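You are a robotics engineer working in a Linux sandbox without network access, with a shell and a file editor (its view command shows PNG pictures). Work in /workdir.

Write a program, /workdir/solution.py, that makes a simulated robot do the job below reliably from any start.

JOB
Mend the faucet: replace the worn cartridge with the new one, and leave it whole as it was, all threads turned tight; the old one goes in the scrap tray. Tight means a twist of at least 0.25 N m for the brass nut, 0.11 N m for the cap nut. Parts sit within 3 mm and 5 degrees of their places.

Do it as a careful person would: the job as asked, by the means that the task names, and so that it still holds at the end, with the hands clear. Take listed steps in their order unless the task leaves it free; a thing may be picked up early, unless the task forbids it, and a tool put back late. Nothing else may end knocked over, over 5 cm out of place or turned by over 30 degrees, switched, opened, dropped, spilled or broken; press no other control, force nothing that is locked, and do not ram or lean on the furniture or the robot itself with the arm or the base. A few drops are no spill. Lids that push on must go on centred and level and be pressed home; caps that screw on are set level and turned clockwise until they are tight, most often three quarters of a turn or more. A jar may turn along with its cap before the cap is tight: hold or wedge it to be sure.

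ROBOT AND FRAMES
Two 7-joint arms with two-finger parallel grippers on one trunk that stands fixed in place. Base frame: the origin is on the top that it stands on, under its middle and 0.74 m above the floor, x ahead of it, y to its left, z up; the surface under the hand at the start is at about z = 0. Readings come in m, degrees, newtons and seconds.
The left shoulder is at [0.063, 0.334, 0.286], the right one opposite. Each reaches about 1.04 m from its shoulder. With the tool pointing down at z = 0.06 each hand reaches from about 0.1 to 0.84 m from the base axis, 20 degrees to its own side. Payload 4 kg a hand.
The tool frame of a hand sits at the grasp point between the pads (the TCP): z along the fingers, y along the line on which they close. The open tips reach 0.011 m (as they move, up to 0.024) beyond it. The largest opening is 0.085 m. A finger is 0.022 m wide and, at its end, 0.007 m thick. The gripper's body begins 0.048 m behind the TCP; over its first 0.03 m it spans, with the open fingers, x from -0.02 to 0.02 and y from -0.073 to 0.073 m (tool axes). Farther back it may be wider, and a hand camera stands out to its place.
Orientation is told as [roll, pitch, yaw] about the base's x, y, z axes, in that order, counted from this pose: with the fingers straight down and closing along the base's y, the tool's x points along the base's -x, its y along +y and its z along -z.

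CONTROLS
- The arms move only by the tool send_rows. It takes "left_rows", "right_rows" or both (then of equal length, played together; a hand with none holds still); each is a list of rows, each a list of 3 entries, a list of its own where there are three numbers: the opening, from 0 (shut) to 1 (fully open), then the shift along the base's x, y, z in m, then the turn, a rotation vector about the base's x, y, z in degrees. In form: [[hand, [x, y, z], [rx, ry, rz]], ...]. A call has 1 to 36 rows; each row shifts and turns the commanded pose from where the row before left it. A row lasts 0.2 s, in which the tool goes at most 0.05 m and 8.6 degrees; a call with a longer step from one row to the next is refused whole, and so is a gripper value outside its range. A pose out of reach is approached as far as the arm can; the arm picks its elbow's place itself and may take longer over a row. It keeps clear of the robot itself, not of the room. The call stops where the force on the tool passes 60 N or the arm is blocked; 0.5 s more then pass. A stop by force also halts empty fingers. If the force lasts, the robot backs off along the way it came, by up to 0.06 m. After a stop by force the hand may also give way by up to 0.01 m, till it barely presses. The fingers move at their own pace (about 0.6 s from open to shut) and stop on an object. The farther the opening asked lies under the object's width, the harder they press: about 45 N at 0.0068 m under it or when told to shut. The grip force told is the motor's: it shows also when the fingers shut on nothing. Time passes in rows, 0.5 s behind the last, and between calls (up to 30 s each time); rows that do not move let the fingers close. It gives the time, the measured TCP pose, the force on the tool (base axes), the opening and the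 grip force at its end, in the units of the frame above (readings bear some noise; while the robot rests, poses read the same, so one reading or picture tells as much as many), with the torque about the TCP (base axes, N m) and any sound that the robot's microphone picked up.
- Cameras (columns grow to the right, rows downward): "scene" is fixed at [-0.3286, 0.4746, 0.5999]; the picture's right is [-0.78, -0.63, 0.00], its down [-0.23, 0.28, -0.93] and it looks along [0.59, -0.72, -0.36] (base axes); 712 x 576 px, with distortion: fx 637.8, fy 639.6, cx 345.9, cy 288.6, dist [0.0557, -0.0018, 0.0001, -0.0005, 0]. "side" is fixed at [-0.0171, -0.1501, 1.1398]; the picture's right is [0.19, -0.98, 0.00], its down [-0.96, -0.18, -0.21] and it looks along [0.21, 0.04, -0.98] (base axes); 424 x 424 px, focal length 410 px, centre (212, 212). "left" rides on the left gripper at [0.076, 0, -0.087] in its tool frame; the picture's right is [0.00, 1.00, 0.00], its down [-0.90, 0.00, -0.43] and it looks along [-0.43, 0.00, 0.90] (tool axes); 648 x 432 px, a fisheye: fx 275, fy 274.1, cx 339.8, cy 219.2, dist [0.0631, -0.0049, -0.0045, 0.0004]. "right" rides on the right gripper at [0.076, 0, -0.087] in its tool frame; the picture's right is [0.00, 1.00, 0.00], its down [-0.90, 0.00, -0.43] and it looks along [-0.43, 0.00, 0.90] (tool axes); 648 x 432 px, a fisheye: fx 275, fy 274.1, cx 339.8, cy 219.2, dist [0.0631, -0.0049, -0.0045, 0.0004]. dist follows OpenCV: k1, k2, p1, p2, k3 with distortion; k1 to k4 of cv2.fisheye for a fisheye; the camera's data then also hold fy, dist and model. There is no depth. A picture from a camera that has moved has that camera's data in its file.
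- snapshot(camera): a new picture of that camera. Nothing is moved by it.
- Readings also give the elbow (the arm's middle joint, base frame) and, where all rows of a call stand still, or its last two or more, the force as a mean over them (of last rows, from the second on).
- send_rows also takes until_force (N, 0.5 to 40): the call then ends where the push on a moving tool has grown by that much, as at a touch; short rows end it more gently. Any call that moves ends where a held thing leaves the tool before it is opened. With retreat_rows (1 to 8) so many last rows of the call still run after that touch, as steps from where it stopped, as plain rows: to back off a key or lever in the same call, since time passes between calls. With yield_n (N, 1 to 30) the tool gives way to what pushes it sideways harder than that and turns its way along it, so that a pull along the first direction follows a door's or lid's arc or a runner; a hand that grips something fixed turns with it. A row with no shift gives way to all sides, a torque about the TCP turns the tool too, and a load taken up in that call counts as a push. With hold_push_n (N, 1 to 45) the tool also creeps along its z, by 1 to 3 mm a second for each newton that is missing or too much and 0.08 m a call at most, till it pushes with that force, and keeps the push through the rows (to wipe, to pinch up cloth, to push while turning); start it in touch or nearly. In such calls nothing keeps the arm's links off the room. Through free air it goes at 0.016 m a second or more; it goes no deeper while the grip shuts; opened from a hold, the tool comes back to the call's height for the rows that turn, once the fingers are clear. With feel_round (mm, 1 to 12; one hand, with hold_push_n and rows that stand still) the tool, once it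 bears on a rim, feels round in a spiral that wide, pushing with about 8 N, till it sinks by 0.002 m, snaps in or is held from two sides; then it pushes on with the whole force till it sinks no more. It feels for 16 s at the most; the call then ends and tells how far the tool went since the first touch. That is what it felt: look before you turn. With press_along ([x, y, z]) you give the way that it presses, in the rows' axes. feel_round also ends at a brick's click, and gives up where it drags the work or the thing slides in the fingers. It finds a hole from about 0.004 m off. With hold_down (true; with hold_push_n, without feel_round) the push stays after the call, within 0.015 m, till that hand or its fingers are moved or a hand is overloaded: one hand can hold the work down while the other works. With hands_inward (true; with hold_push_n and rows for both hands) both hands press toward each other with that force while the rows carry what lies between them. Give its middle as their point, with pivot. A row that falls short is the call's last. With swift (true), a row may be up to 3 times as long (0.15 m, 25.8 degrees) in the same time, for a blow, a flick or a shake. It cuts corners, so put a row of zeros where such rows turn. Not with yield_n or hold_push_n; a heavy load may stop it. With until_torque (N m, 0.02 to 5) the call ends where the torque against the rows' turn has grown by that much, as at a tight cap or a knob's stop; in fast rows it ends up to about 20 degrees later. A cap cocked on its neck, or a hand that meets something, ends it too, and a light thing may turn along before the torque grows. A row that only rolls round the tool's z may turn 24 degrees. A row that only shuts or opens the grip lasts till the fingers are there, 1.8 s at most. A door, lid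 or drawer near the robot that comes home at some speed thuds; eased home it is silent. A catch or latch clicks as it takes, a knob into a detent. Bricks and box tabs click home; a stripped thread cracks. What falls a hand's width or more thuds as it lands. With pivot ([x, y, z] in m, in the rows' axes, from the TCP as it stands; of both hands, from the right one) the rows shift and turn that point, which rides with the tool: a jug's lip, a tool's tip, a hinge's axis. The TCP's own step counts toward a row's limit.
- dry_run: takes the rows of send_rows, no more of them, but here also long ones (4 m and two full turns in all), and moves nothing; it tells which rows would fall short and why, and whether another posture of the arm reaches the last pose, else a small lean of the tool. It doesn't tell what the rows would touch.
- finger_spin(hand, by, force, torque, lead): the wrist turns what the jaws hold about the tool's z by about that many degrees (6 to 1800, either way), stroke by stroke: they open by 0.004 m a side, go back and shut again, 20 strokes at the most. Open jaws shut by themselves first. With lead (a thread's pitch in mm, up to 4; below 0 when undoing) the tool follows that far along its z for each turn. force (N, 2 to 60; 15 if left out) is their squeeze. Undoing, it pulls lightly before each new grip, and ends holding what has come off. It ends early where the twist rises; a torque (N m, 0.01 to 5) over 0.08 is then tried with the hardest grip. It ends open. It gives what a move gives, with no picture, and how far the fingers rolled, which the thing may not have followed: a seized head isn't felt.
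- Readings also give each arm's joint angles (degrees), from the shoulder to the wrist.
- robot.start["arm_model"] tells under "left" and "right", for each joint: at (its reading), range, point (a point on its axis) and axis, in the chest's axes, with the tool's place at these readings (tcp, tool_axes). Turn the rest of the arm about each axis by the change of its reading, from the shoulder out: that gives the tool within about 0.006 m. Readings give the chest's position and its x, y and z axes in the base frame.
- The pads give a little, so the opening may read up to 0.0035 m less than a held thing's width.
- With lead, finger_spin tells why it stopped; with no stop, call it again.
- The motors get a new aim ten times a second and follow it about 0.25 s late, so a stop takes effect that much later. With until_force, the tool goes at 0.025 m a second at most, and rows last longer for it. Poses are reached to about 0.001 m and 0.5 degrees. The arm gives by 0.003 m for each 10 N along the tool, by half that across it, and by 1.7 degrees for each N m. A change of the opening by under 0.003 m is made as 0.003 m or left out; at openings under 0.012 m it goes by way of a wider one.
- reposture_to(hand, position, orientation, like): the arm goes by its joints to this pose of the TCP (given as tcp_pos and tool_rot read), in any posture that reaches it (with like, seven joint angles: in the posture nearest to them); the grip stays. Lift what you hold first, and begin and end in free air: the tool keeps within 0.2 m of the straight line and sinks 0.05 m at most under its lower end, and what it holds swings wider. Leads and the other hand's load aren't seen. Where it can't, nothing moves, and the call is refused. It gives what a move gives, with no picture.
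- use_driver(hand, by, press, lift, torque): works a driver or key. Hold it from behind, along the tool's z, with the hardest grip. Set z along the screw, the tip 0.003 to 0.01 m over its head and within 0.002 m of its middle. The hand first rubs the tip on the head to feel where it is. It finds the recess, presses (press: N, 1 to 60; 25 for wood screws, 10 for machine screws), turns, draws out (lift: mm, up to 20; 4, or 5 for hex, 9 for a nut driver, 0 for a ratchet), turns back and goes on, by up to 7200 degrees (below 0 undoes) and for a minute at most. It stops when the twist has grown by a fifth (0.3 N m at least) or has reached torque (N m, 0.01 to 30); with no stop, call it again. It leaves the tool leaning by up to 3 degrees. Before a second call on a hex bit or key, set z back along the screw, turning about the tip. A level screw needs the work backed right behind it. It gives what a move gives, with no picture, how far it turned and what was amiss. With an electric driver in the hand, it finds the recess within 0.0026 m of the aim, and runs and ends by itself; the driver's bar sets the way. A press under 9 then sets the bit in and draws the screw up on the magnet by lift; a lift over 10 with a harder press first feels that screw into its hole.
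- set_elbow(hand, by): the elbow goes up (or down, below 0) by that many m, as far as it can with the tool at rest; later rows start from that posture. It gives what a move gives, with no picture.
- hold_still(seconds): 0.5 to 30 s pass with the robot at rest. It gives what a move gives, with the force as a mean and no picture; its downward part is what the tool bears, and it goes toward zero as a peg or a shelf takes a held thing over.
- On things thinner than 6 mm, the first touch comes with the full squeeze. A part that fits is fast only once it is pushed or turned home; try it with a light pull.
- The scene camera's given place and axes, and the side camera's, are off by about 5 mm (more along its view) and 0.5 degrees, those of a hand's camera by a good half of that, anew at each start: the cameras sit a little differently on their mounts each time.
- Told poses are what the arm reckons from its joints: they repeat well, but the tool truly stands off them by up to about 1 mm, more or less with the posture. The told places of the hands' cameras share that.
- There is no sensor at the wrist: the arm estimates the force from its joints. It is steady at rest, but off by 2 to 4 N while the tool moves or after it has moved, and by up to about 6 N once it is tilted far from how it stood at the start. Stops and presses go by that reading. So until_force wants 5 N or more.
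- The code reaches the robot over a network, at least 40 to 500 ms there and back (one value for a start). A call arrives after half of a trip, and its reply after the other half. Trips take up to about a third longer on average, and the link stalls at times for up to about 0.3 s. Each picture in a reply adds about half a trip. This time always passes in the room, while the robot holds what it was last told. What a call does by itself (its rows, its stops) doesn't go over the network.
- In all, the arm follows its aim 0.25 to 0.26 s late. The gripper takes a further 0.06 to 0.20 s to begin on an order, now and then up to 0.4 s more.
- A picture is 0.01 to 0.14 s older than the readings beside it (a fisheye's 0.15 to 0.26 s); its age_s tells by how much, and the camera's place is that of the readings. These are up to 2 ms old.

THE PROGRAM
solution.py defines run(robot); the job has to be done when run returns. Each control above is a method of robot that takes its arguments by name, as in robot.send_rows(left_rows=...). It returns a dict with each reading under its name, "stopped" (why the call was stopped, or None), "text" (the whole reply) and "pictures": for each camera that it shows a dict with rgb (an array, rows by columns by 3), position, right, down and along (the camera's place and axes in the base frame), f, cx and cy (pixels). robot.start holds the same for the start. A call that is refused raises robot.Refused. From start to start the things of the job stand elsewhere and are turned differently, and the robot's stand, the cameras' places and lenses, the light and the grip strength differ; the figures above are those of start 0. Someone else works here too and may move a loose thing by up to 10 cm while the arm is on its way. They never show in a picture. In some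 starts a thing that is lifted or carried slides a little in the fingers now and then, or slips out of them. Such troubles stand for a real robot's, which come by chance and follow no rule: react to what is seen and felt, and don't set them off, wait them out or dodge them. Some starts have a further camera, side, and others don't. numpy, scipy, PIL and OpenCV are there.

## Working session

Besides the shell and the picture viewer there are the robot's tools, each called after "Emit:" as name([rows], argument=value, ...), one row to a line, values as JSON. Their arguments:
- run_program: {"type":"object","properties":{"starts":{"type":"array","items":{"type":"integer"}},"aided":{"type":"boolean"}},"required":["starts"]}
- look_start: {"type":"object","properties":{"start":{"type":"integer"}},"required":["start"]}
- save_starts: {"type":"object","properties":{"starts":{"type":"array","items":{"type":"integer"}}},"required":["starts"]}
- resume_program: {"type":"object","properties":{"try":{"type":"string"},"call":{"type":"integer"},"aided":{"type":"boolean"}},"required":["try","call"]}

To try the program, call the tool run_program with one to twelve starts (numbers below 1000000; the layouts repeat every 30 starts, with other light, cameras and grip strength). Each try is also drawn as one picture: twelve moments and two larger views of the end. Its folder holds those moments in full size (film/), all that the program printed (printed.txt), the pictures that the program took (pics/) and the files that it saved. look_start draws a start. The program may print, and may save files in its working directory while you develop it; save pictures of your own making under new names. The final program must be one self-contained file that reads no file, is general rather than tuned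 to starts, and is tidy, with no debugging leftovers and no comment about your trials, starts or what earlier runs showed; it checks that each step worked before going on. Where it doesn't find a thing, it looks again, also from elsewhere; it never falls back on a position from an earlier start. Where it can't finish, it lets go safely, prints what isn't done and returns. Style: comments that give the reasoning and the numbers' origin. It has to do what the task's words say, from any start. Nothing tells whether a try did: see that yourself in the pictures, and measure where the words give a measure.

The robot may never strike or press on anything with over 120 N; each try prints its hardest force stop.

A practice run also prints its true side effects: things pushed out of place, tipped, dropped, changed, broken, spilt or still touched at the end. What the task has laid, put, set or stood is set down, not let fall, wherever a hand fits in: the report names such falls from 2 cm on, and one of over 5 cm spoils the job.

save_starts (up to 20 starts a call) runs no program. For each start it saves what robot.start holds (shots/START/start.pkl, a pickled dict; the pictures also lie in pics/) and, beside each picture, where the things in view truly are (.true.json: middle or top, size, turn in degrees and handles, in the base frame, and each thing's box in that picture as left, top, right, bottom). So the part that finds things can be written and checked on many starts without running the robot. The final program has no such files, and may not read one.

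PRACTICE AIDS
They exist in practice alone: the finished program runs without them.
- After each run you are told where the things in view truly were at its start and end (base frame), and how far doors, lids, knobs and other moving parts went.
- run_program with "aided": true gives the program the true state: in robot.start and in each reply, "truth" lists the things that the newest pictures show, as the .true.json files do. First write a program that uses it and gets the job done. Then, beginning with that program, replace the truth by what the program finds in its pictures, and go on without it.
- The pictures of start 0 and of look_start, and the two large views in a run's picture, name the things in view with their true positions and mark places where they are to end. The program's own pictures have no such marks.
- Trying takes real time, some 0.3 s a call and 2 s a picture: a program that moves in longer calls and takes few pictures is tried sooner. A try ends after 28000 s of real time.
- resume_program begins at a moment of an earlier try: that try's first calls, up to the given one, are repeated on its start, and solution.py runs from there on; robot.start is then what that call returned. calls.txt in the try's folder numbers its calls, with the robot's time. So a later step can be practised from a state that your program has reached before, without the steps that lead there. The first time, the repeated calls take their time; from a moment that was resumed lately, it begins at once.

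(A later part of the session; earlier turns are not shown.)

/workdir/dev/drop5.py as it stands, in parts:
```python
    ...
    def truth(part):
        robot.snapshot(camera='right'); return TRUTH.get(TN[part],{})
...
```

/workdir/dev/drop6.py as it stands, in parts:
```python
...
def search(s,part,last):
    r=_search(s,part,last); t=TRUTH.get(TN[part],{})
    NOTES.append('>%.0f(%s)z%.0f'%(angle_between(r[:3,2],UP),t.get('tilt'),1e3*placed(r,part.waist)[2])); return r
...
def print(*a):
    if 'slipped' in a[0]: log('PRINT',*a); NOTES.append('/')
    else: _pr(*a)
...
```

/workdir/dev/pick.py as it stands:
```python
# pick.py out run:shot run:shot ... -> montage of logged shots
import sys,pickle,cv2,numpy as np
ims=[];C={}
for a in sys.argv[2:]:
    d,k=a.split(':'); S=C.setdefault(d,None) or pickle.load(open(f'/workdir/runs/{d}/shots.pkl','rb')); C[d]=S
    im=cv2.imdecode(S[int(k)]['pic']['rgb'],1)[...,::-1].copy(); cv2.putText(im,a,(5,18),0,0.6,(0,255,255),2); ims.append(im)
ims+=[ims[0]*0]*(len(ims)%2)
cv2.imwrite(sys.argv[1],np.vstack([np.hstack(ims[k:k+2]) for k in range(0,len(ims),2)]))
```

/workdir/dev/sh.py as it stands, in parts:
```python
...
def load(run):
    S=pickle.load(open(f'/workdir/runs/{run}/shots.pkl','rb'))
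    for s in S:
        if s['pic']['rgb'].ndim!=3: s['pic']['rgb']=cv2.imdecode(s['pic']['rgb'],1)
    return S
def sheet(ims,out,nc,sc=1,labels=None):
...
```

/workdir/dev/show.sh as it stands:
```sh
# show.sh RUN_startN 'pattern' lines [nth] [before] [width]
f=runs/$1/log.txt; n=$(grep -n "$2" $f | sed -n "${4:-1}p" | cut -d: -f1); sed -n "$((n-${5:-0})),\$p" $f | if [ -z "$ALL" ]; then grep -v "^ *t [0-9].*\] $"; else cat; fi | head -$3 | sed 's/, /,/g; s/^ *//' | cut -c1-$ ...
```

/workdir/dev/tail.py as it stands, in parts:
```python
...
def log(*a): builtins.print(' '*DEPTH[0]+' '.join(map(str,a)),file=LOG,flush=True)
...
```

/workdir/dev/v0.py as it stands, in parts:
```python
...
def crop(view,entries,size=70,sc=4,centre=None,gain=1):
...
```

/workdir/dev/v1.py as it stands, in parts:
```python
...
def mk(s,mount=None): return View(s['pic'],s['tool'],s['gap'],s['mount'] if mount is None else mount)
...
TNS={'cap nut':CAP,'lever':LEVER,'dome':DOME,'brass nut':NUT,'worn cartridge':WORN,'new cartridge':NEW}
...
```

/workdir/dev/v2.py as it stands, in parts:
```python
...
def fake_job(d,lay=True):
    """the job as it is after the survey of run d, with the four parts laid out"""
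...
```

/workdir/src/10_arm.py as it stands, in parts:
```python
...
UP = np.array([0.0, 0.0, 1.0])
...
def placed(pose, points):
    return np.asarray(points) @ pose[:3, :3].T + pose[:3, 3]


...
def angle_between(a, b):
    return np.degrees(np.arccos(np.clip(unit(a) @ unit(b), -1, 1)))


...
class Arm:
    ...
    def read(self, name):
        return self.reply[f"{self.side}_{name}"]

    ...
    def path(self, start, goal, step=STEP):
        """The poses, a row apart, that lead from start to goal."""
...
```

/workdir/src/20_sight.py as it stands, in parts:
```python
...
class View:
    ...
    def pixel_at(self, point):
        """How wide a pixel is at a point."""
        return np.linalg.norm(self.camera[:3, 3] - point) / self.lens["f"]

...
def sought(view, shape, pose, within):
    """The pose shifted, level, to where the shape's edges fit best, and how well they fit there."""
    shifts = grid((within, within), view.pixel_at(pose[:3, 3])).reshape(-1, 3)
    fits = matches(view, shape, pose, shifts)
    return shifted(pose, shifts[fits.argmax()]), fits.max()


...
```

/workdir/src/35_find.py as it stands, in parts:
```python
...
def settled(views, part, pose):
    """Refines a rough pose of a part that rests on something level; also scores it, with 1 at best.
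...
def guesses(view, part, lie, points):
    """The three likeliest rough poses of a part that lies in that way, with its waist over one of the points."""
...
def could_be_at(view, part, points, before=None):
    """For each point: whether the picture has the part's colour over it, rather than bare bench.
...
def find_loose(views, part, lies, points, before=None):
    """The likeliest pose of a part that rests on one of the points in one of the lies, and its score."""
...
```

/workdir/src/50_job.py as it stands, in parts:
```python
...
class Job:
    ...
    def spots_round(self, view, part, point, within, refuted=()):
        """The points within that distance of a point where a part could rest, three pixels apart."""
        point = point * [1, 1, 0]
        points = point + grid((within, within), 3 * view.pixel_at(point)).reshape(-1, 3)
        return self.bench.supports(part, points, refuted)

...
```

View /workdir/tmp/a.png

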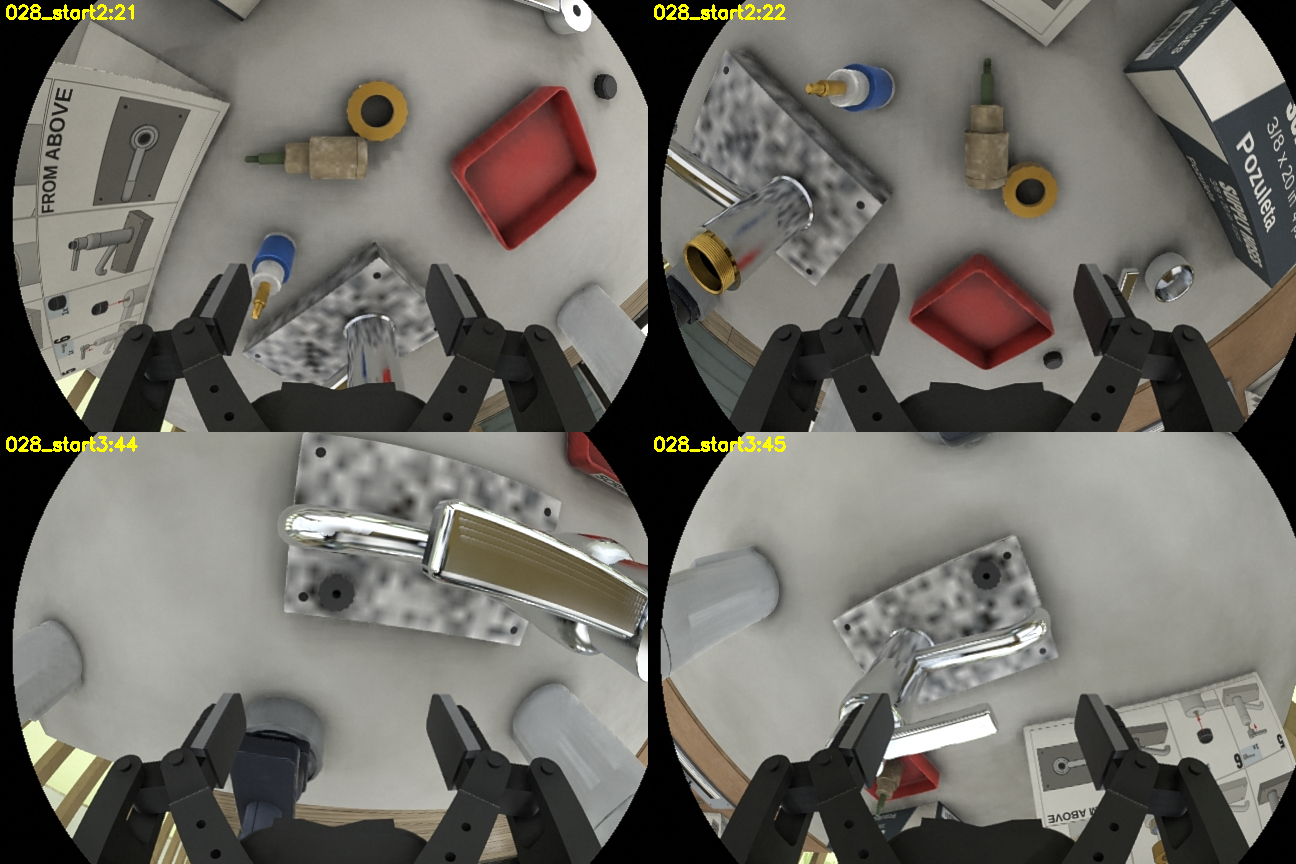

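```bash
cd /workdir; echo "== 5"; sh dev/show.sh 028_start5 "DROP dome" 16 2 0 150;  echo "== 9"; sh dev/show.sh 028_start9 "DROP brass" 40 1 0 150; echo "== 11"; sh dev/show.sh 028_start11 "DROP worn" 40 1 0 150
```

```text
== 5
DROP dome [491.5,-241.5,217.4]
PRINT dome: it slipped out of the fingers
LET_GO
SEARCH dome
SHOT 37
find_loose dome [391.1,-219.9,0.0] yaw -0.0 tilt 0.0 share 0.39 TRUE [0.385,-0.232] yaw -31.0 tilt 128 z [-0.01,0.068] views 1 lies 2 pts 21330 (0.7s)
SHOT 38
find_loose dome [382.8,-226.0,0.0] yaw 0.0 tilt 0.0 share 0.56 TRUE [0.385,-0.232] yaw -31.0 tilt 128 z [-0.01,0.068] views 1 lies 2 pts 13298 (0.5s)
EXAMINE dome
SHOT 39
SHOT 40
find_loose dome [386.9,-231.6,0.0] yaw 0.0 tilt 0.0 share 0.32 TRUE [0.385,-0.232] yaw -31.0 tilt 128 z [-0.01,0.068] views 2 lies 2 pts 841 (0.7s)
find_loose dome [391.0,-239.7,32.2] yaw -180.0 tilt 180.0 share 0.45 TRUE [0.385,-0.232] yaw -31.0 tilt 128 z [-0.01,0.068] views 1 lies 2 pts 13240 (
EXAMINE dome
SHOT 41
SHOT 42
== 9
DROP brass nut [450.5,-481.1,138.6]
PRINT brass nut: it slipped out of the fingers
LET_GO
SEARCH brass nut
SHOT 16
find_loose cap nut [427.2,-356.6,0.0] yaw 0.0 tilt 0.0 share 0.76 TRUE [0.42,-0.39] yaw -60.0 tilt 0 z [0.0,0.015] views 1 lies 3 pts 20524 (1.4s)
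EXAMINE cap nut
SHOT 17
SHOT 18
find_loose cap nut [428.9,-360.2,0.0] yaw 0.0 tilt 0.0 share 0.42 TRUE [0.42,-0.39] yaw -60.0 tilt 0 z [0.0,0.015] views 2 lies 3 pts 1369 (1.2s)
find_loose cap nut [376.3,-378.9,0.0] yaw 0.0 tilt 0.0 share 0.65 TRUE [0.42,-0.39] yaw -60.0 tilt 0 z [0.0,0.015] views 1 lies 3 pts 20467 (0.7s)
EXAMINE cap nut
SHOT 19
SHOT 20
find_loose cap nut [380.1,-382.1,0.0] yaw -0.0 tilt 0.0 share 0.47 TRUE [0.42,-0.39] yaw -60.0 tilt 0 z [0.0,0.015] views 2 lies 3 pts 1369 (0.9s)
find_loose brass nut [375.7,-377.4,18.0] yaw -180.0 tilt 180.0 share 0.82 TRUE [0.45,-0.481] yaw -75.0 tilt 0 z [0.224,0.242] views 1 lies 3 pts 20454
EXAMINE brass nut
SHOT 21
SHOT 22
find_loose brass nut [376.6,-381.3,18.0] yaw 180.0 tilt 180.0 share 0.58 TRUE [0.45,-0.481] yaw -75.0 tilt 0 z [0.224,0.242] views 2 lies 3 pts 1039 (
REMOVE brass nut
SCRAP worn cartridge
TAKE worn cartridge
TAKE_OFF worn cartridge
plan worn cartridge tilt 0 roll 38 (0.3s)
CLOSE_ON worn cartridge
CARRY
SHOT 23
find_in_hand worn cartridge d [0.6,0.0,2.9] [-0.0,-0.7,0.0] share 0.49 [314.5,-520.3,170.4] yaw -165.2 tilt 0.5  (0.3s)
SHOT 24
find_tray [314.0,-524.0,0.0] yaw 90.0 tilt 0.0 [[0.316,-0.524,0.016],-87.0] (0.5s)
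PUT_DOWN
t 357.0 [313.3,-520.3,79.1] e [0.1,-0.1,6.4] [0.0,0.7,-165.2] F [-0.7,-0.1,1.8] Tz -0.08 op 0.0245 g 35.7 j [-21,25,22,130,-21,28,74] r12: TOUCH
SHOT 25
find_loose worn cartridge [313.4,-519.1,4.0] yaw -0.0 tilt 0.0 share 0.69  views 1 lies 1 pts 289 (0.2s)
SHOT 26
find_tray [314.0,-524.0,0.0] yaw 90.0 tilt 0.0 [[0.316,-0.524,0.016],-87.0] (0.4s)
FIT new cartridge
TAKE new cartridge
plan new cartridge tilt 8 roll 114 (0.4s)
== 11
DROP worn cartridge [239.0,-163.0,245.0]
PRINT worn cartridge: it slipped out of the fingers
LET_GO
SEARCH worn cartridge
SHOT 18
find_loose new cartridge None share 0.00 TRUE [0.413,-0.01] yaw -175.0 tilt 0 z [0.0,0.1] views 1 lies 2 pts 19614 (0.4s)
find_loose worn cartridge [227.7,-175.2,4.0] yaw -0.0 tilt 0.0 share 0.67 TRUE [0.227,-0.177] yaw -94.0 tilt 0 z [0.004,0.104] views 1 lies 2 pts 1947
EXAMINE worn cartridge
SHOT 19
SHOT 20
find_loose worn cartridge [228.6,-175.6,4.0] yaw 0.0 tilt 0.0 share 0.68 TRUE [0.227,-0.177] yaw -94.0 tilt 0 z [0.004,0.104] views 2 lies 2 pts 529 (
SCRAP worn cartridge
TAKE worn cartridge
plan worn cartridge tilt 8 roll 32 (0.5s)
SHOT 21
find_loose worn cartridge [228.4,-175.8,4.0] yaw -0.0 tilt 0.0 share 0.70 TRUE [0.227,-0.177] yaw -94.0 tilt 0 z [0.004,0.104] views 1 lies 1 pts 4211
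plan worn cartridge tilt 8 roll 32 (0.5s)
SHOT 22
find_loose worn cartridge [227.9,-175.8,4.0] yaw -0.0 tilt 0.0 share 0.72 TRUE [0.227,-0.177] yaw -94.0 tilt 0 z [0.004,0.104] views 1 lies 1 pts 289 
CLOSE_ON worn cartridge
CARRY
t 366.0 [228.7,-174.0,182.6] e [0.2,-0.6,-62.4] [0.0,-7.7,-104.8] F [-0.1,-0.5,1.4] Tz 0.08 op 0.0112 g 0.1 j [19,7,-31,128,8,54,20] r4: the held thin
PRINT worn cartridge: it slipped out of the fingers
LET_GO
SEARCH worn cartridge
SHOT 23
find_loose new cartridge None share 0.00 TRUE [0.413,-0.01] yaw -175.0 tilt 0 z [0.0,0.1] views 1 lies 2 pts 19950 (0.3s)
find_loose worn cartridge [214.8,-165.0,21.2] yaw -16.1 tilt 90.0 share 0.53 TRUE [0.176,-0.152] yaw -94.0 tilt 61 z [-0.003,0.088] views 1 lies 2 pts
EXAMINE worn cartridge
SHOT 24
SHOT 25
find_loose worn cartridge [222.6,-170.6,21.2] yaw -23.5 tilt 90.0 share 0.32 TRUE [0.176,-0.152] yaw -94.0 tilt 61 z [-0.003,0.088] views 2 lies 2 pts
find_loose worn cartridge [190.9,-124.1,21.2] yaw 75.8 tilt 90.0 share 0.34 TRUE [0.176,-0.152] yaw -94.0 tilt 61 z [-0.003,0.088] views 1 lies 2 pts 
SHOT 26
find_loose new cartridge None share 0.00 TRUE [0.413,-0.01] yaw -175.0 tilt 0 z [0.0,0.1] views 1 lies 2 pts 19439 (0.3s)
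find_loose worn cartridge [218.6,-152.6,4.0] yaw -0.0 tilt 0.0 share 0.36 TRUE [0.176,-0.152] yaw -94.0 tilt 61 z [-0.003,0.088] views 1 lies 2 pts 19
SHOT 27
find_loose new cartridge None share 0.00 TRUE [0.413,-0.01] yaw -175.0 tilt 0 z [0.0,0.1] views 1 lies 2 pts 29985 (0.4s)
find_loose worn cartridge [339.7,-149.0,0.0] yaw 0.0 tilt 0.0 share 0.33 TRUE [0.176,-0.152] yaw -94.0 tilt 61 z [-0.003,0.088] views 1 lies 2 pts 301
SHOT 28
```

```bash
cd /workdir; python dev/pick.py tmp/a.png 028_start5:39 028_start9:17 028_start9:22 028_start11:24 028_start4:18 028_start4:28; sh dev/show.sh 028_start9 "FIT brass" 60 1 0 170 | grep -v SHOT | head -40
```

```text
FIT brass nut
TAKE brass nut
TURN_OVER brass nut
plan_turn brass nut cost 0.218 tilts -30 60 end [458.9,-490.0,23.7] yaw 180.0 tilt 90.0 (14.4s)
CLOSE_ON brass nut
EXAMINE brass nut
find_loose brass nut [460.6,-473.0,23.7] yaw 90.2 tilt 90.0 share 0.37 TRUE [0.46,-0.482] yaw -180.0 tilt 90 z [-0.01,0.057] views 2 lies 3 pts 2401 (1.1s)
SEARCH brass nut
find_loose cap nut [427.1,-356.5,0.0] yaw 0.0 tilt 0.0 share 0.76 TRUE [0.428,-0.36] yaw -78.0 tilt 0 z [0.0,0.015] views 1 lies 3 pts 20365 (0.9s)
EXAMINE cap nut
find_loose cap nut [428.1,-360.8,0.0] yaw -0.0 tilt 0.0 share 0.42 TRUE [0.428,-0.36] yaw -78.0 tilt 0 z [0.0,0.015] views 2 lies 3 pts 1369 (0.7s)
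find_loose cap nut [325.3,-460.0,13.2] yaw -81.7 tilt 90.0 share 0.69 TRUE [0.428,-0.36] yaw -78.0 tilt 0 z [0.0,0.015] views 1 lies 3 pts 20306 (0.6s)
EXAMINE cap nut
find_loose cap nut [340.9,-460.3,13.2] yaw -73.7 tilt 90.0 share 0.29 TRUE [0.428,-0.36] yaw -78.0 tilt 0 z [0.0,0.015] views 2 lies 3 pts 1225 (1.1s)
find_loose brass nut [459.3,-470.8,23.7] yaw 91.3 tilt 90.0 share 0.60 TRUE [0.46,-0.482] yaw -180.0 tilt 90 z [-0.01,0.057] views 1 lies 3 pts 20453 (0.5s)
EXAMINE brass nut
find_loose brass nut [459.7,-473.4,23.7] yaw 90.2 tilt 90.0 share 0.33 TRUE [0.46,-0.482] yaw -180.0 tilt 90 z [-0.01,0.057] views 2 lies 3 pts 961 (1.4s)
find_loose brass nut [473.4,-480.4,0.0] yaw 0.0 tilt 0.0 share 0.36 TRUE [0.46,-0.482] yaw -180.0 tilt 90 z [-0.01,0.057] views 1 lies 3 pts 20395 (0.7s)
find_loose cap nut [222.7,-334.4,13.2] yaw -107.0 tilt 90.0 share 0.46 TRUE [0.428,-0.36] yaw -78.0 tilt 0 z [0.0,0.015] views 1 lies 3 pts 20353 (0.7s)
EXAMINE cap nut
find_loose cap nut [231.4,-329.4,13.2] yaw -96.3 tilt 90.0 share 0.25 TRUE [0.428,-0.36] yaw -78.0 tilt 0 z [0.0,0.015] views 2 lies 3 pts 361 (0.6s)
find_loose cap nut [244.5,-305.1,43.2] yaw 88.8 tilt 90.0 share 0.51 TRUE [0.428,-0.36] yaw -78.0 tilt 0 z [0.0,0.015] views 1 lies 3 pts 20292 (0.5s)
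EXAMINE cap nut
find_loose cap nut [265.1,-323.0,43.2] yaw -91.0 tilt 90.0 share 0.30 TRUE [0.428,-0.36] yaw -78.0 tilt 0 z [0.0,0.015] views 2 lies 3 pts 361 (0.9s)
find_loose brass nut [478.7,-492.8,0.0] yaw 0.0 tilt 0.0 share 0.40 TRUE [0.46,-0.482] yaw -180.0 tilt 90 z [-0.01,0.057] views 1 lies 3 pts 20499 (0.7s)
EXAMINE brass nut
find_loose brass nut [460.9,-491.2,23.7] yaw -89.6 tilt 90.0 share 0.35 TRUE [0.46,-0.482] yaw -180.0 tilt 90 z [-0.01,0.057] views 2 lies 3 pts 1089 (1.0s)
find_loose brass nut [449.1,-488.5,0.0] yaw -0.0 tilt 0.0 share 0.32 TRUE [0.46,-0.482] yaw -180.0 tilt 90 z [-0.01,0.057] views 1 lies 3 pts 20459 (0.7s)
find_loose cap nut [460.2,-485.9,14.8] yaw 180.0 tilt 180.0 share 0.46 TRUE [0.428,-0.36] yaw -78.0 tilt 0 z [0.0,0.015] views 1 lies 3 pts 32134 (0.8s)
EXAMINE cap nut
find_loose cap nut [434.9,-480.2,13.2] yaw 175.9 tilt 90.0 share 0.41 TRUE [0.428,-0.36] yaw -78.0 tilt 0 z [0.0,0.015] views 2 lies 3 pts 1369 (0.7s)
find_loose cap nut [263.3,-549.8,13.2] yaw -2.6 tilt 90.0 share 0.42 TRUE [0.428,-0.36] yaw -78.0 tilt 0 z [0.0,0.015] views 1 lies 3 pts 32035 (0.9s)
EXAMINE cap nut
find_loose cap nut [249.7,-517.1,17.2] yaw 175.5 tilt 90.0 share 0.36 TRUE [0.428,-0.36] yaw -78.0 tilt 0 z [0.0,0.015] views 2 lies 3 pts 441 (0.8s)
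find_loose brass nut [474.6,-507.1,18.0] yaw -180.0 tilt 180.0 share 0.43 TRUE [0.46,-0.482] yaw -180.0 tilt 90 z [-0.01,0.057] views 1 lies 3 pts 32335 (0.6s)
EXAMINE brass nut
find_loose brass nut [460.1,-490.2,23.7] yaw -89.3 tilt 90.0 share 0.39 TRUE [0.46,-0.482] yaw -180.0 tilt 90 z [-0.01,0.057] views 2 lies 3 pts 1089 (0.8s)
```

View /workdir/tmp/a.png

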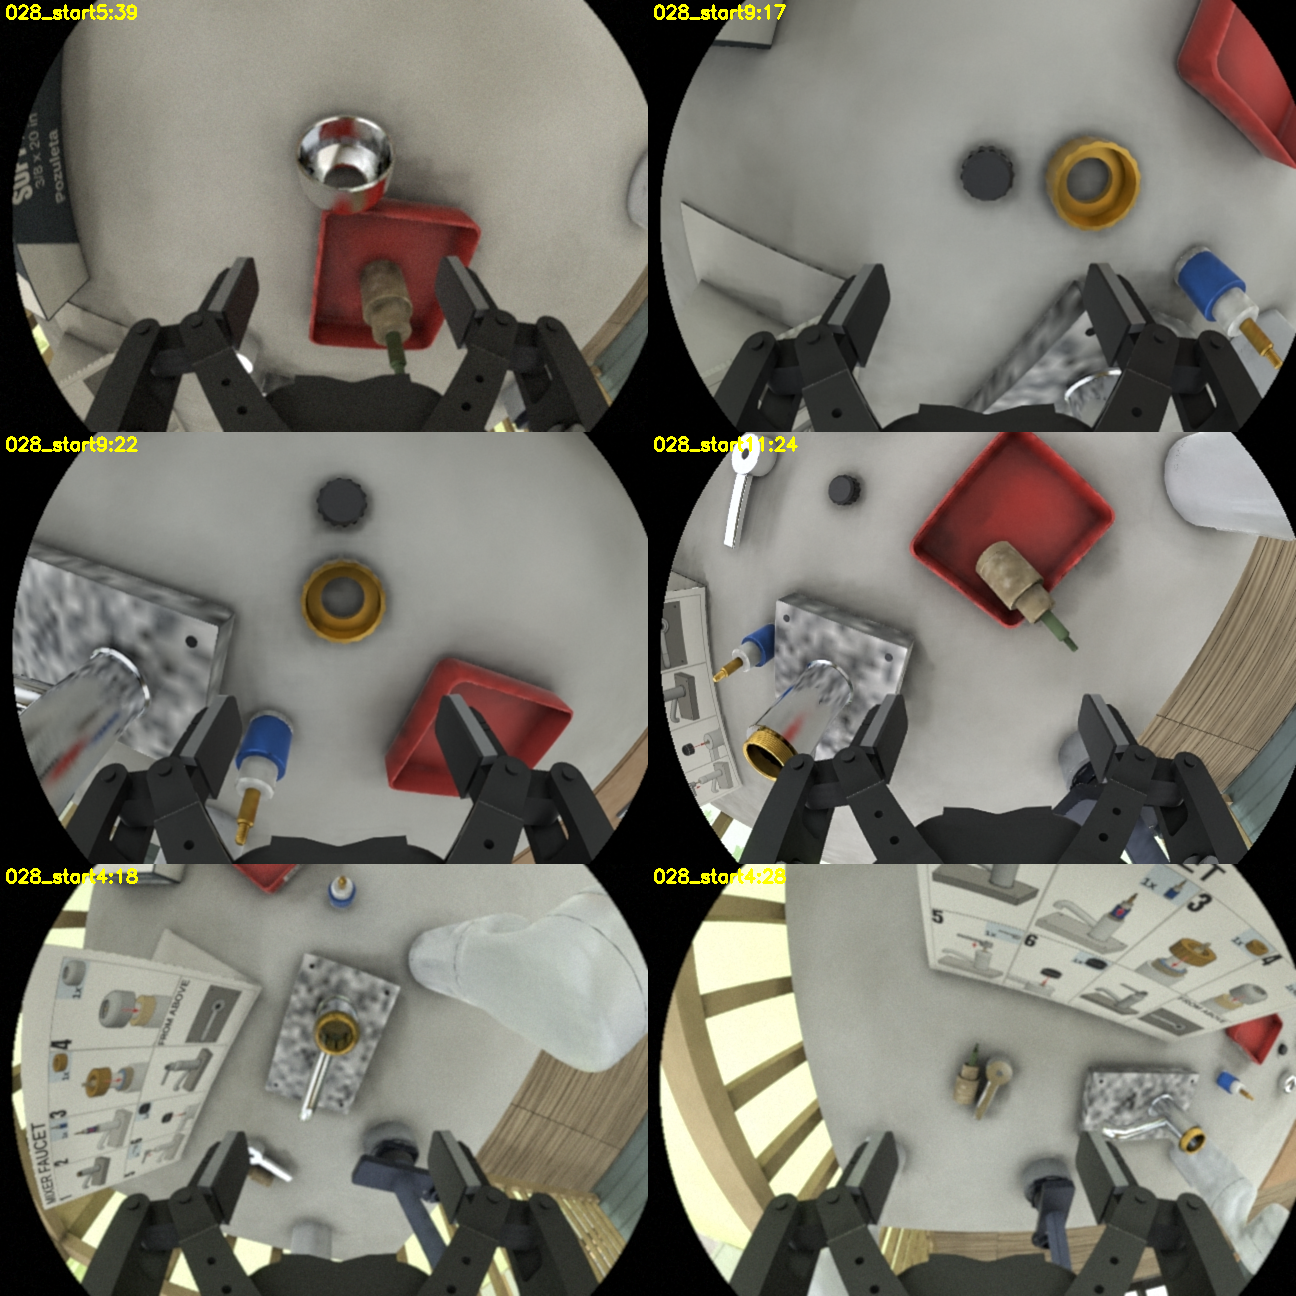

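```bash
cd /workdir; cat > dev/t_ex.py <<'E'
# all logged close looks: joint score against view-by-view score
exec(open('/workdir/dev/v2.py').read())
from multiprocessing import Pool
def events(d):
    L=[l.strip() for l in open(f'/workdir/runs/{d}/log.txt')]; out=[]; far=None; shots=[]; farshot=None
    for i,s in enumerate(L):
        if s.startswith('SHOT'): shots.append(int(s.split()[1]))
        if s.startswith('find_loose') and 'None' not in s:
            m=re.match(r'find_loose (.*?) (\[.*?\]) yaw (\S+) tilt (\S+) share (\S+)',s)
            if 'views 2' in s:
                pre=[x for x in L[max(0,i-60):i] if not x.startswith('t ') and not x.startswith('SHOT')][-2]
                out.append(dict(d=d,part=m[1],pos=np.array(eval(m[2]))/1e3,tilt=float(m[4]),score=float(m[5]),shots=shots[-2:],far=far if pre.startswith('find_loose') else None,farshot=farshot))
            else: far,farshot=float(m[5]),shots[-1]
    return out
TN={'cap nut':'cap nut','lever':'faucet lever','dome':'trim dome','brass nut':'brass nut','worn cartridge':'worn cartridge','new cartridge':'new cartridge'}
def one(d):
    try: job=fake_job(d,False)
    except Exception as e: return []
    S=load(d); b=job.bench; b.places={}; o=[]
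    for e in events(d):
        part=TNS[e['part']]; V=[mk(S[k]) for k in e['shots']]
        c=np.mean([placed(v.tool,[0.03,0,0]) for v in V],0)
        if np.linalg.norm(c[:2]-e['pos'][:2])>0.07: c=e['pos']
        P=job.spots_round(V[0],part,c,0.04); P=P[could_be_at(V[0],part,P)]
        if not len(P): continue
        G=[sought(V[0],part.shape,g,3*V[0].pixel_at(g[:3,3]))[0] for lie in part.lies for g in guesses(V[0],part,lie,P)]
        R=[]
        for g in G:
            pj,sj=settled(V,part,g); p0,s0=settled(V[:1],part,g); p1,s1=settled(V[1:],part,sought(V[1],part.shape,p0,0.003)[0])
            R.append((sj,s0,s1,1e3*np.linalg.norm(placed(p0,part.waist)-placed(p1,part.waist)),angle_between(p0[:3,2],UP),placed(p0,part.waist)))
        t=truth(S[e['shots'][1]],TN[part.name]); e['true']=t and (t['centre'],t['tilt']); e['R']=R; e['c']=c; o.append(e)
    return o
if __name__=='__main__':
    ds=sorted(os.path.basename(os.path.dirname(f)) for f in glob.glob('/workdir/runs/02[12458]_start*/shots.pkl'))
    E=sum(Pool(2).map(one,ds,1),[]); pickle.dump(E,open('/workdir/tmp/ex.pkl','wb')); print(len(E))
E
timeout 570 python dev/t_ex.py
```

```text
(no output)
```

```bash
cd /workdir; cat runs/02[12458]_start*/log.txt | grep -c "views 2"; (OMP_NUM_THREADS=1 OPENBLAS_NUM_THREADS=1 nohup python dev/t_ex.py > tmp/ex.out 2>&1 &)
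```

```text
365
```

```bash
cd /workdir; for s in 0 10 6; do echo "== $s"; python - <<E
import re
L=open('runs/028_start$s/log.txt').read().splitlines()
n=0;prev=0
for i,l in enumerate(L):
    m=re.search(r' j \[([-\d, ]+)\]',l)
    if m:
        j=[int(x) for x in m[1].split(',')]
        if abs(j[2])>90 and abs(prev)<=90 and i>4:
            n+=1
            if n<=1:
                for x in L[i-6:i+8]: print(re.sub(r' e \[.*?\]| F \[.*? g \S+','',x.strip())[:150])
        prev=j[2]
E
done
```

```text
== 0
SHOT 0
t 21.0 [329.6, -149.6, 329.9] [0.0, 0.0, -180.0] j [2, 4, -34, 99, 2, 78, -36]
SHOT 1
t 23.5 [329.4, 120.1, 329.5] [0.0, 0.0, -180.0] j [41, 34, -36, 61, 19, 90, -72]
SHOT 2
find_faucet [274.0, -200.0, 0.0] yaw 90.0 tilt 0.0 score 0.21 TRUE [0.275, -0.2] yaw -90.0 tilt 0 z [0.189, 0.204] (6.5s)
t 32.8 [274.0, -199.9, 329.9] [0.2, 0.2, -88.6] j [-56, 27, -117, 108, 24, 85, 25]
SHOT 3
find_faucet [276.0, -200.0, 0.0] yaw 90.0 tilt 0.0 score 0.23 TRUE [0.275, -0.2] yaw -90.0 tilt 0 z [0.189, 0.204] (4.9s)
t 40.8 [276.7, -200.1, 234.9] [0.1, 0.2, -13.9] j [-32, 49, -114, 122, 44, 86, 70]
SHOT 4
t 43.9 [276.6, -200.3, 234.8] [-0.1, 0.0, -104.1] j [-49, 23, -100, 122, 25, 65, 12]
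SHOT 5
t 47.1 [276.4, -199.6, 234.8] [0.2, 0.1, 166.0] j [-70, 3, -101, 122, 4, 59, -47]
== 10
t 226.8 [247.8, -609.2, 245.3] [0.0, -0.2, 156.3] j [-38, 8, 21, 110, -3, 62, 36]
t 230.9 [225.0, -199.7, 244.8] [-0.1, 0.0, 75.1] j [-6, -11, -35, 126, -7, 63, -131]
CLOSE_ON brass nut
t 235.6 [224.5, -200.6, 153.5] [0.0, 0.0, 75.2] j [-3, 3, -42, 138, 4, 39, -146]
t 236.9 [225.0, -200.7, 153.7] [-0.1, 0.0, 75.1] j [-3, 3, -42, 138, 4, 39, -146]
UNSCREW brass nut
t 244.6 [224.3, -200.1, 154.5] [0.1, -0.2, 1.2] j [-32, 32, -96, 138, 41, 54, 89]
t 246.5 [224.2, -200.1, 154.4] [0.1, -0.2, 1.3] j [-32, 32, -96, 138, 41, 54, 89]
t 254.4 [224.4, -200.4, 153.1] [-0.1, 0.1, 75.3] j [0, 3, -39, 138, 3, 39, -146]
t 255.4 [224.4, -200.4, 153.0] [-0.1, 0.1, 75.3] j [0, 3, -39, 138, 3, 39, -146]
t 256.7 [224.7, -200.4, 153.2] [-0.2, 0.1, 75.4] j [0, 3, -39, 138, 4, 39, -146]
t 264.4 [224.6, -199.7, 154.3] [0.2, -0.3, 1.4] j [-33, 31, -96, 138, 40, 53, 91]
t 265.6 [224.4, -199.9, 153.5] [0.1, -0.1, 1.2] j [-32, 31, -95, 138, 40, 53, 90]
t 273.6 [224.7, -200.6, 153.0] [0.0, 0.0, 75.0] j [0, 3, -39, 138, 3, 39, -146]
== 6
t 288.4 [224.6, -100.5, 153.9] [0.2, 0.3, 91.3] j [47, 11, -8, 128, 2, 42, -145]
t 296.0 [225.2, -100.2, 154.8] [0.1, 0.2, 17.5] j [-2, 30, -76, 127, 37, 52, 100]
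t 296.8 [225.4, -100.0, 156.7] [0.1, 0.2, 17.4] j [-3, 30, -77, 126, 37, 52, 101]
t 297.6 [225.5, -100.5, 159.6] [0.1, 0.2, 17.3] j [-3, 30, -77, 126, 37, 53, 101]
t 299.6 [225.4, -100.8, 179.6] [0.1, 0.2, 17.3] j [-7, 28, -81, 124, 34, 56, 104]
CARRY
t 301.1 [224.7, -100.4, 244.7] [0.2, 0.2, 17.3] j [-18, 25, -94, 116, 27, 68, 110]
t 302.5 [224.8, -100.4, 244.7] [0.2, 0.2, 17.3] j [-18, 14, -83, 116, 15, 63, 126]
t 306.9 [310.6, -549.1, 244.7] [0.0, 0.1, -73.4] j [-86, 14, -53, 109, 12, 63, 134]
SHOT 17
find_in_hand brass nut d [0.6, 0.0, -2.9] [-0.0, -0.6, 0.0] share 0.63 [310.5, -548.7, 224.4] yaw -75.1 tilt 0.5 TRUE [0.311, -0.549] yaw -116.0 tilt 
PUT_DOWN
t 310.2 [310.4, -551.2, 60.0] [-0.1, 0.5, -73.5] j [-66, 34, -34, 125, 36, 31, 112]
t 313.3 [310.4, -550.7, 21.2] [-0.1, 0.5, -73.4] j [-61, 39, -27, 127, 42, 24, 106] r12: TOUCH
```

```bash
cd /workdir; sh dev/show.sh 028_start121 "PRINT lever: the right" 12 1 9 230; for i in $(seq 56); do [ -s tmp/ex.out ] && break; sleep 10; done; cat tmp/ex.out
```

```text
CLOSE_ON lever
SET_ON lever
CARRY
t 963.5 [422.0,339.1,244.2] e [-1.1,-1.1,-0.8] [-0.3,-21.4,111.7] F [1.7,-0.6,-3.3] Tz 0.17 op 0.04 g 33.1 j [55,69,35,2,-52,97,-126] the pose is out of reach right hand out of reach,approached as far as the arm can: row 3 (row 3:
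PRINT lever: the right arm was stopped: the pose is out of reach
LET_GO
CARRY
SHOT 68
find_in_hand lever d [-0.4,0.0,1.9] [-0.3,0.1,-0.7] share 0.61 [277.7,-17.5,217.4] yaw -82.6 tilt 10.8 TRUE [0.283,-0.056] yaw 98.0 tilt 10 z [0.201,0.247] (0.4s)
PUT_DOWN
t 974.2 [280.9,-30.2,29.4] e [0.4,0.7,4.1] [0.2,-35.1,95.9] F [0.5,-0.4,-2.3] Tz 0.17 op 0.04 g 32.2 j [48,45,29,141,-106,55,-6] r13: TOUCH
SHOT 69
```

```bash
cd /workdir; for i in $(seq 57); do [ -s tmp/ex.out ] && break; sleep 10; done; cat tmp/ex.out
```

```text
365
```

```bash
cd /workdir; cat > dev/t_ex2.py <<'E'
import pickle,numpy as np,collections
E=pickle.load(open('/workdir/tmp/ex.pkl','rb'))
rows=collections.defaultdict(list)
for e in E:
    R=e['R']
    if not R: continue
    j=max(R,key=lambda r:r[0]); f=lambda r:(r[1]+r[2])/2-0.03*max(r[3]-2,0); s=max(R,key=f)
    t=e['true']; lab='?'
    if t:
        d=np.linalg.norm(np.array(t[0][:2])-e['c'][:2]); lab='near' if d<0.06 else 'far'
    ok=lambda r: t and abs(r[4]-t[1])<14 and np.linalg.norm(r[5][:2]-t[0][:2])<(0.045 if 'cart' in e['part'] or 'lever' in e['part'] else 0.008)
    rows[e['part'],lab,t and lab=='near' and int(round(t[1]/10)*10)].append((j[0],f(s),s[3],bool(ok(j)),bool(ok(s)),e['d']+':%d'%e['shots'][0]))
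for k in sorted(rows,key=str):
    r=rows[k]; a=np.array([x[:5] for x in r],float)
    print(k,len(r),'joint %.2f %.2f %.2f'%(a[:,0].min(),np.median(a[:,0]),a[:,0].max()),'single %.2f %.2f %.2f'%(a[:,1].min(),np.median(a[:,1]),a[:,1].max()),'apart %.1f'%np.median(a[:,2]),'ok %d %d'%(a[:,3].sum(),a[:,4].sum()), *( [x[5] for x in sorted(r,key=lambda x:x[1])[:2]] if k[1]=='near' else ['%s=%.2f'%(x[5],x[1]) for x in sorted(r,key=lambda x:-x[1])[:4]]))
E
python dev/t_ex2.py
```

```text
('brass nut', 'far', False) 2 joint 0.58 0.67 0.75 single 0.66 0.74 0.82 apart 1.9 ok 0 0 028_start6:29=0.82 028_start9:21=0.66
('brass nut', 'near', 0) 7 joint 0.66 0.72 0.78 single 0.69 0.77 0.80 apart 0.8 ok 6 6 028_start5:22 028_start8:16
('brass nut', 'near', 180) 1 joint 0.74 0.74 0.74 single 0.76 0.76 0.76 apart 1.0 ok 1 1 021_start7:78
('brass nut', 'near', 90) 8 joint 0.25 0.37 0.66 single 0.53 0.60 0.72 apart 2.7 ok 7 8 028_start9:51 028_start9:66
('cap nut', 'far', False) 17 joint 0.15 0.36 0.64 single 0.14 0.38 0.68 apart 2.0 ok 0 0 021_start12:40=0.68 028_start3:44=0.67 028_start9:64=0.60 028_start0:12=0.60
('cap nut', 'near', 0) 22 joint 0.42 0.67 0.72 single 0.45 0.69 0.74 apart 0.7 ok 17 17 028_start9:33 028_start9:17
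('cap nut', 'near', 180) 4 joint 0.55 0.60 0.63 single 0.62 0.65 0.70 apart 1.7 ok 4 4 021_start12:30 021_start7:19
('cap nut', 'near', 90) 12 joint 0.31 0.58 0.64 single 0.35 0.62 0.68 apart 0.8 ok 11 11 021_start19:23 021_start19:34
('dome', 'far', False) 47 joint 0.18 0.47 0.73 single 0.18 0.47 0.76 apart 3.0 ok 0 0 025_start21:46=0.76 024_start12:32=0.76 024_start8:30=0.75 025_start2:30=0.72
('dome', 'near', 0) 23 joint 0.59 0.74 0.93 single 0.65 0.76 0.93 apart 1.0 ok 23 23 028_start5:18 025_start5:28
('dome', 'near', 100) 2 joint 0.31 0.33 0.34 single 0.37 0.37 0.37 apart 2.3 ok 2 1 025_start12:30 025_start12:33
('dome', 'near', 130) 3 joint 0.36 0.36 0.37 single 0.37 0.38 0.39 apart 1.8 ok 0 0 028_start5:41 028_start5:53
('dome', 'near', 180) 26 joint 0.31 0.68 0.76 single 0.27 0.71 0.78 apart 0.9 ok 25 25 025_start13:23 024_start5:35
('dome', 'near', 60) 1 joint 0.65 0.65 0.65 single 0.67 0.67 0.67 apart 0.8 ok 0 0 024_start19:33
('dome', 'near', 90) 17 joint 0.43 0.49 0.60 single 0.45 0.55 0.65 apart 2.3 ok 15 15 025_start5:26 025_start8:25
('lever', 'far', False) 49 joint 0.19 0.38 0.74 single 0.17 0.38 0.77 apart 1.8 ok 13 14 028_start6:70=0.77 024_start8:22=0.75 024_start3:17=0.74 024_start12:22=0.74
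('lever', 'near', 0) 9 joint 0.58 0.68 0.76 single 0.57 0.75 0.79 apart 0.9 ok 9 9 021_start12:76 021_start19:43
('lever', 'near', 10) 28 joint 0.25 0.69 0.78 single 0.23 0.73 0.83 apart 1.2 ok 22 25 028_start121:26 025_start19:59
('lever', 'near', 150) 6 joint 0.24 0.31 0.44 single 0.27 0.33 0.46 apart 3.2 ok 0 0 021_start19:79 021_start19:77
('lever', 'near', 180) 30 joint 0.42 0.65 0.72 single 0.43 0.67 0.75 apart 1.2 ok 28 28 022_start5:21 025_start2:18
('lever', 'near', 90) 36 joint 0.23 0.56 0.66 single 0.22 0.60 0.70 apart 1.6 ok 33 33 021_start3:65 021_start3:50
('new cartridge', 'near', 0) 2 joint 0.62 0.69 0.77 single 0.74 0.76 0.78 apart 1.2 ok 2 2 028_start4:94 028_start11:40
('worn cartridge', 'far', False) 6 joint 0.22 0.25 0.28 single 0.20 0.25 0.28 apart 2.4 ok 0 0 028_start4:86=0.28 028_start4:108=0.27 028_start4:46=0.26 028_start4:26=0.23
('worn cartridge', 'near', 0) 2 joint 0.62 0.65 0.68 single 0.69 0.70 0.71 apart 1.0 ok 2 2 028_start8:23 028_start11:19
('worn cartridge', 'near', 60) 1 joint 0.32 0.32 0.32 single 0.31 0.31 0.31 apart 2.6 ok 0 0 028_start11:24
('worn cartridge', 'near', 90) 4 joint 0.56 0.58 0.63 single 0.57 0.58 0.63 apart 0.7 ok 4 4 028_start2:24 028_start8:21
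```

```bash
cd /workdir; for p in "cap nut" lever dome "brass nut" "worn cartridge" "new cartridge"; do echo -n "$p: "; cat runs/023_start*/log.txt | grep "find_loose $p" | grep "lies [12] " | sed 's/.*share \([0-9.]*\).*/\1/' | sort | sed -n '1,6p' | tr '\n' ' '; echo; done; cat > dev/t_c.py <<'E'
exec(open('/workdir/dev/v2.py').read())
E=pickle.load(open('/workdir/tmp/ex.pkl','rb')); ims=[];lab=[]
for key in sys.argv[1:]:
    d,k=key.split(':'); e=[e for e in E if e['d']==d and e['shots'][0]==int(k)][0]; S=load(d); part=TNS[e['part']]; job=fake_job(d,False); job.bench.places={}
    V=[mk(S[k]) for k in e['shots']]; P=job.spots_round(V[0],part,e['c'],0.04)
    for v in V:
        p,sc=find_loose([v],part,part.lies,P); ims.append(crop(v,[(part.shape,p)],size=55,sc=3,gain=1.5)); lab.append('%s %.2f t%.0f'%(key[2:],sc,angle_between(p[:3,2],UP)))
sheet(ims,'/workdir/tmp/a.png',4,labels=lab)
E
python dev/t_c.py 028_start9:17 028_start9:64 021_start12:40 021_start19:23 025_start13:23 021_start19:79
```

```text
cap nut: 0.66 0.68 0.69 0.69 0.69 0.69 
lever: 0.20 0.60 0.62 0.63 0.63 0.64 
dome: 0.74 0.76 0.77 0.77 0.78 0.79 
brass nut: 0.00 0.04 0.69 0.72 0.72 0.72 
worn cartridge: 0.62 0.63 0.65 0.67 0.67 0.68 
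new cartridge: 0.64 0.70 0.74 0.74 0.74 0.75 
```

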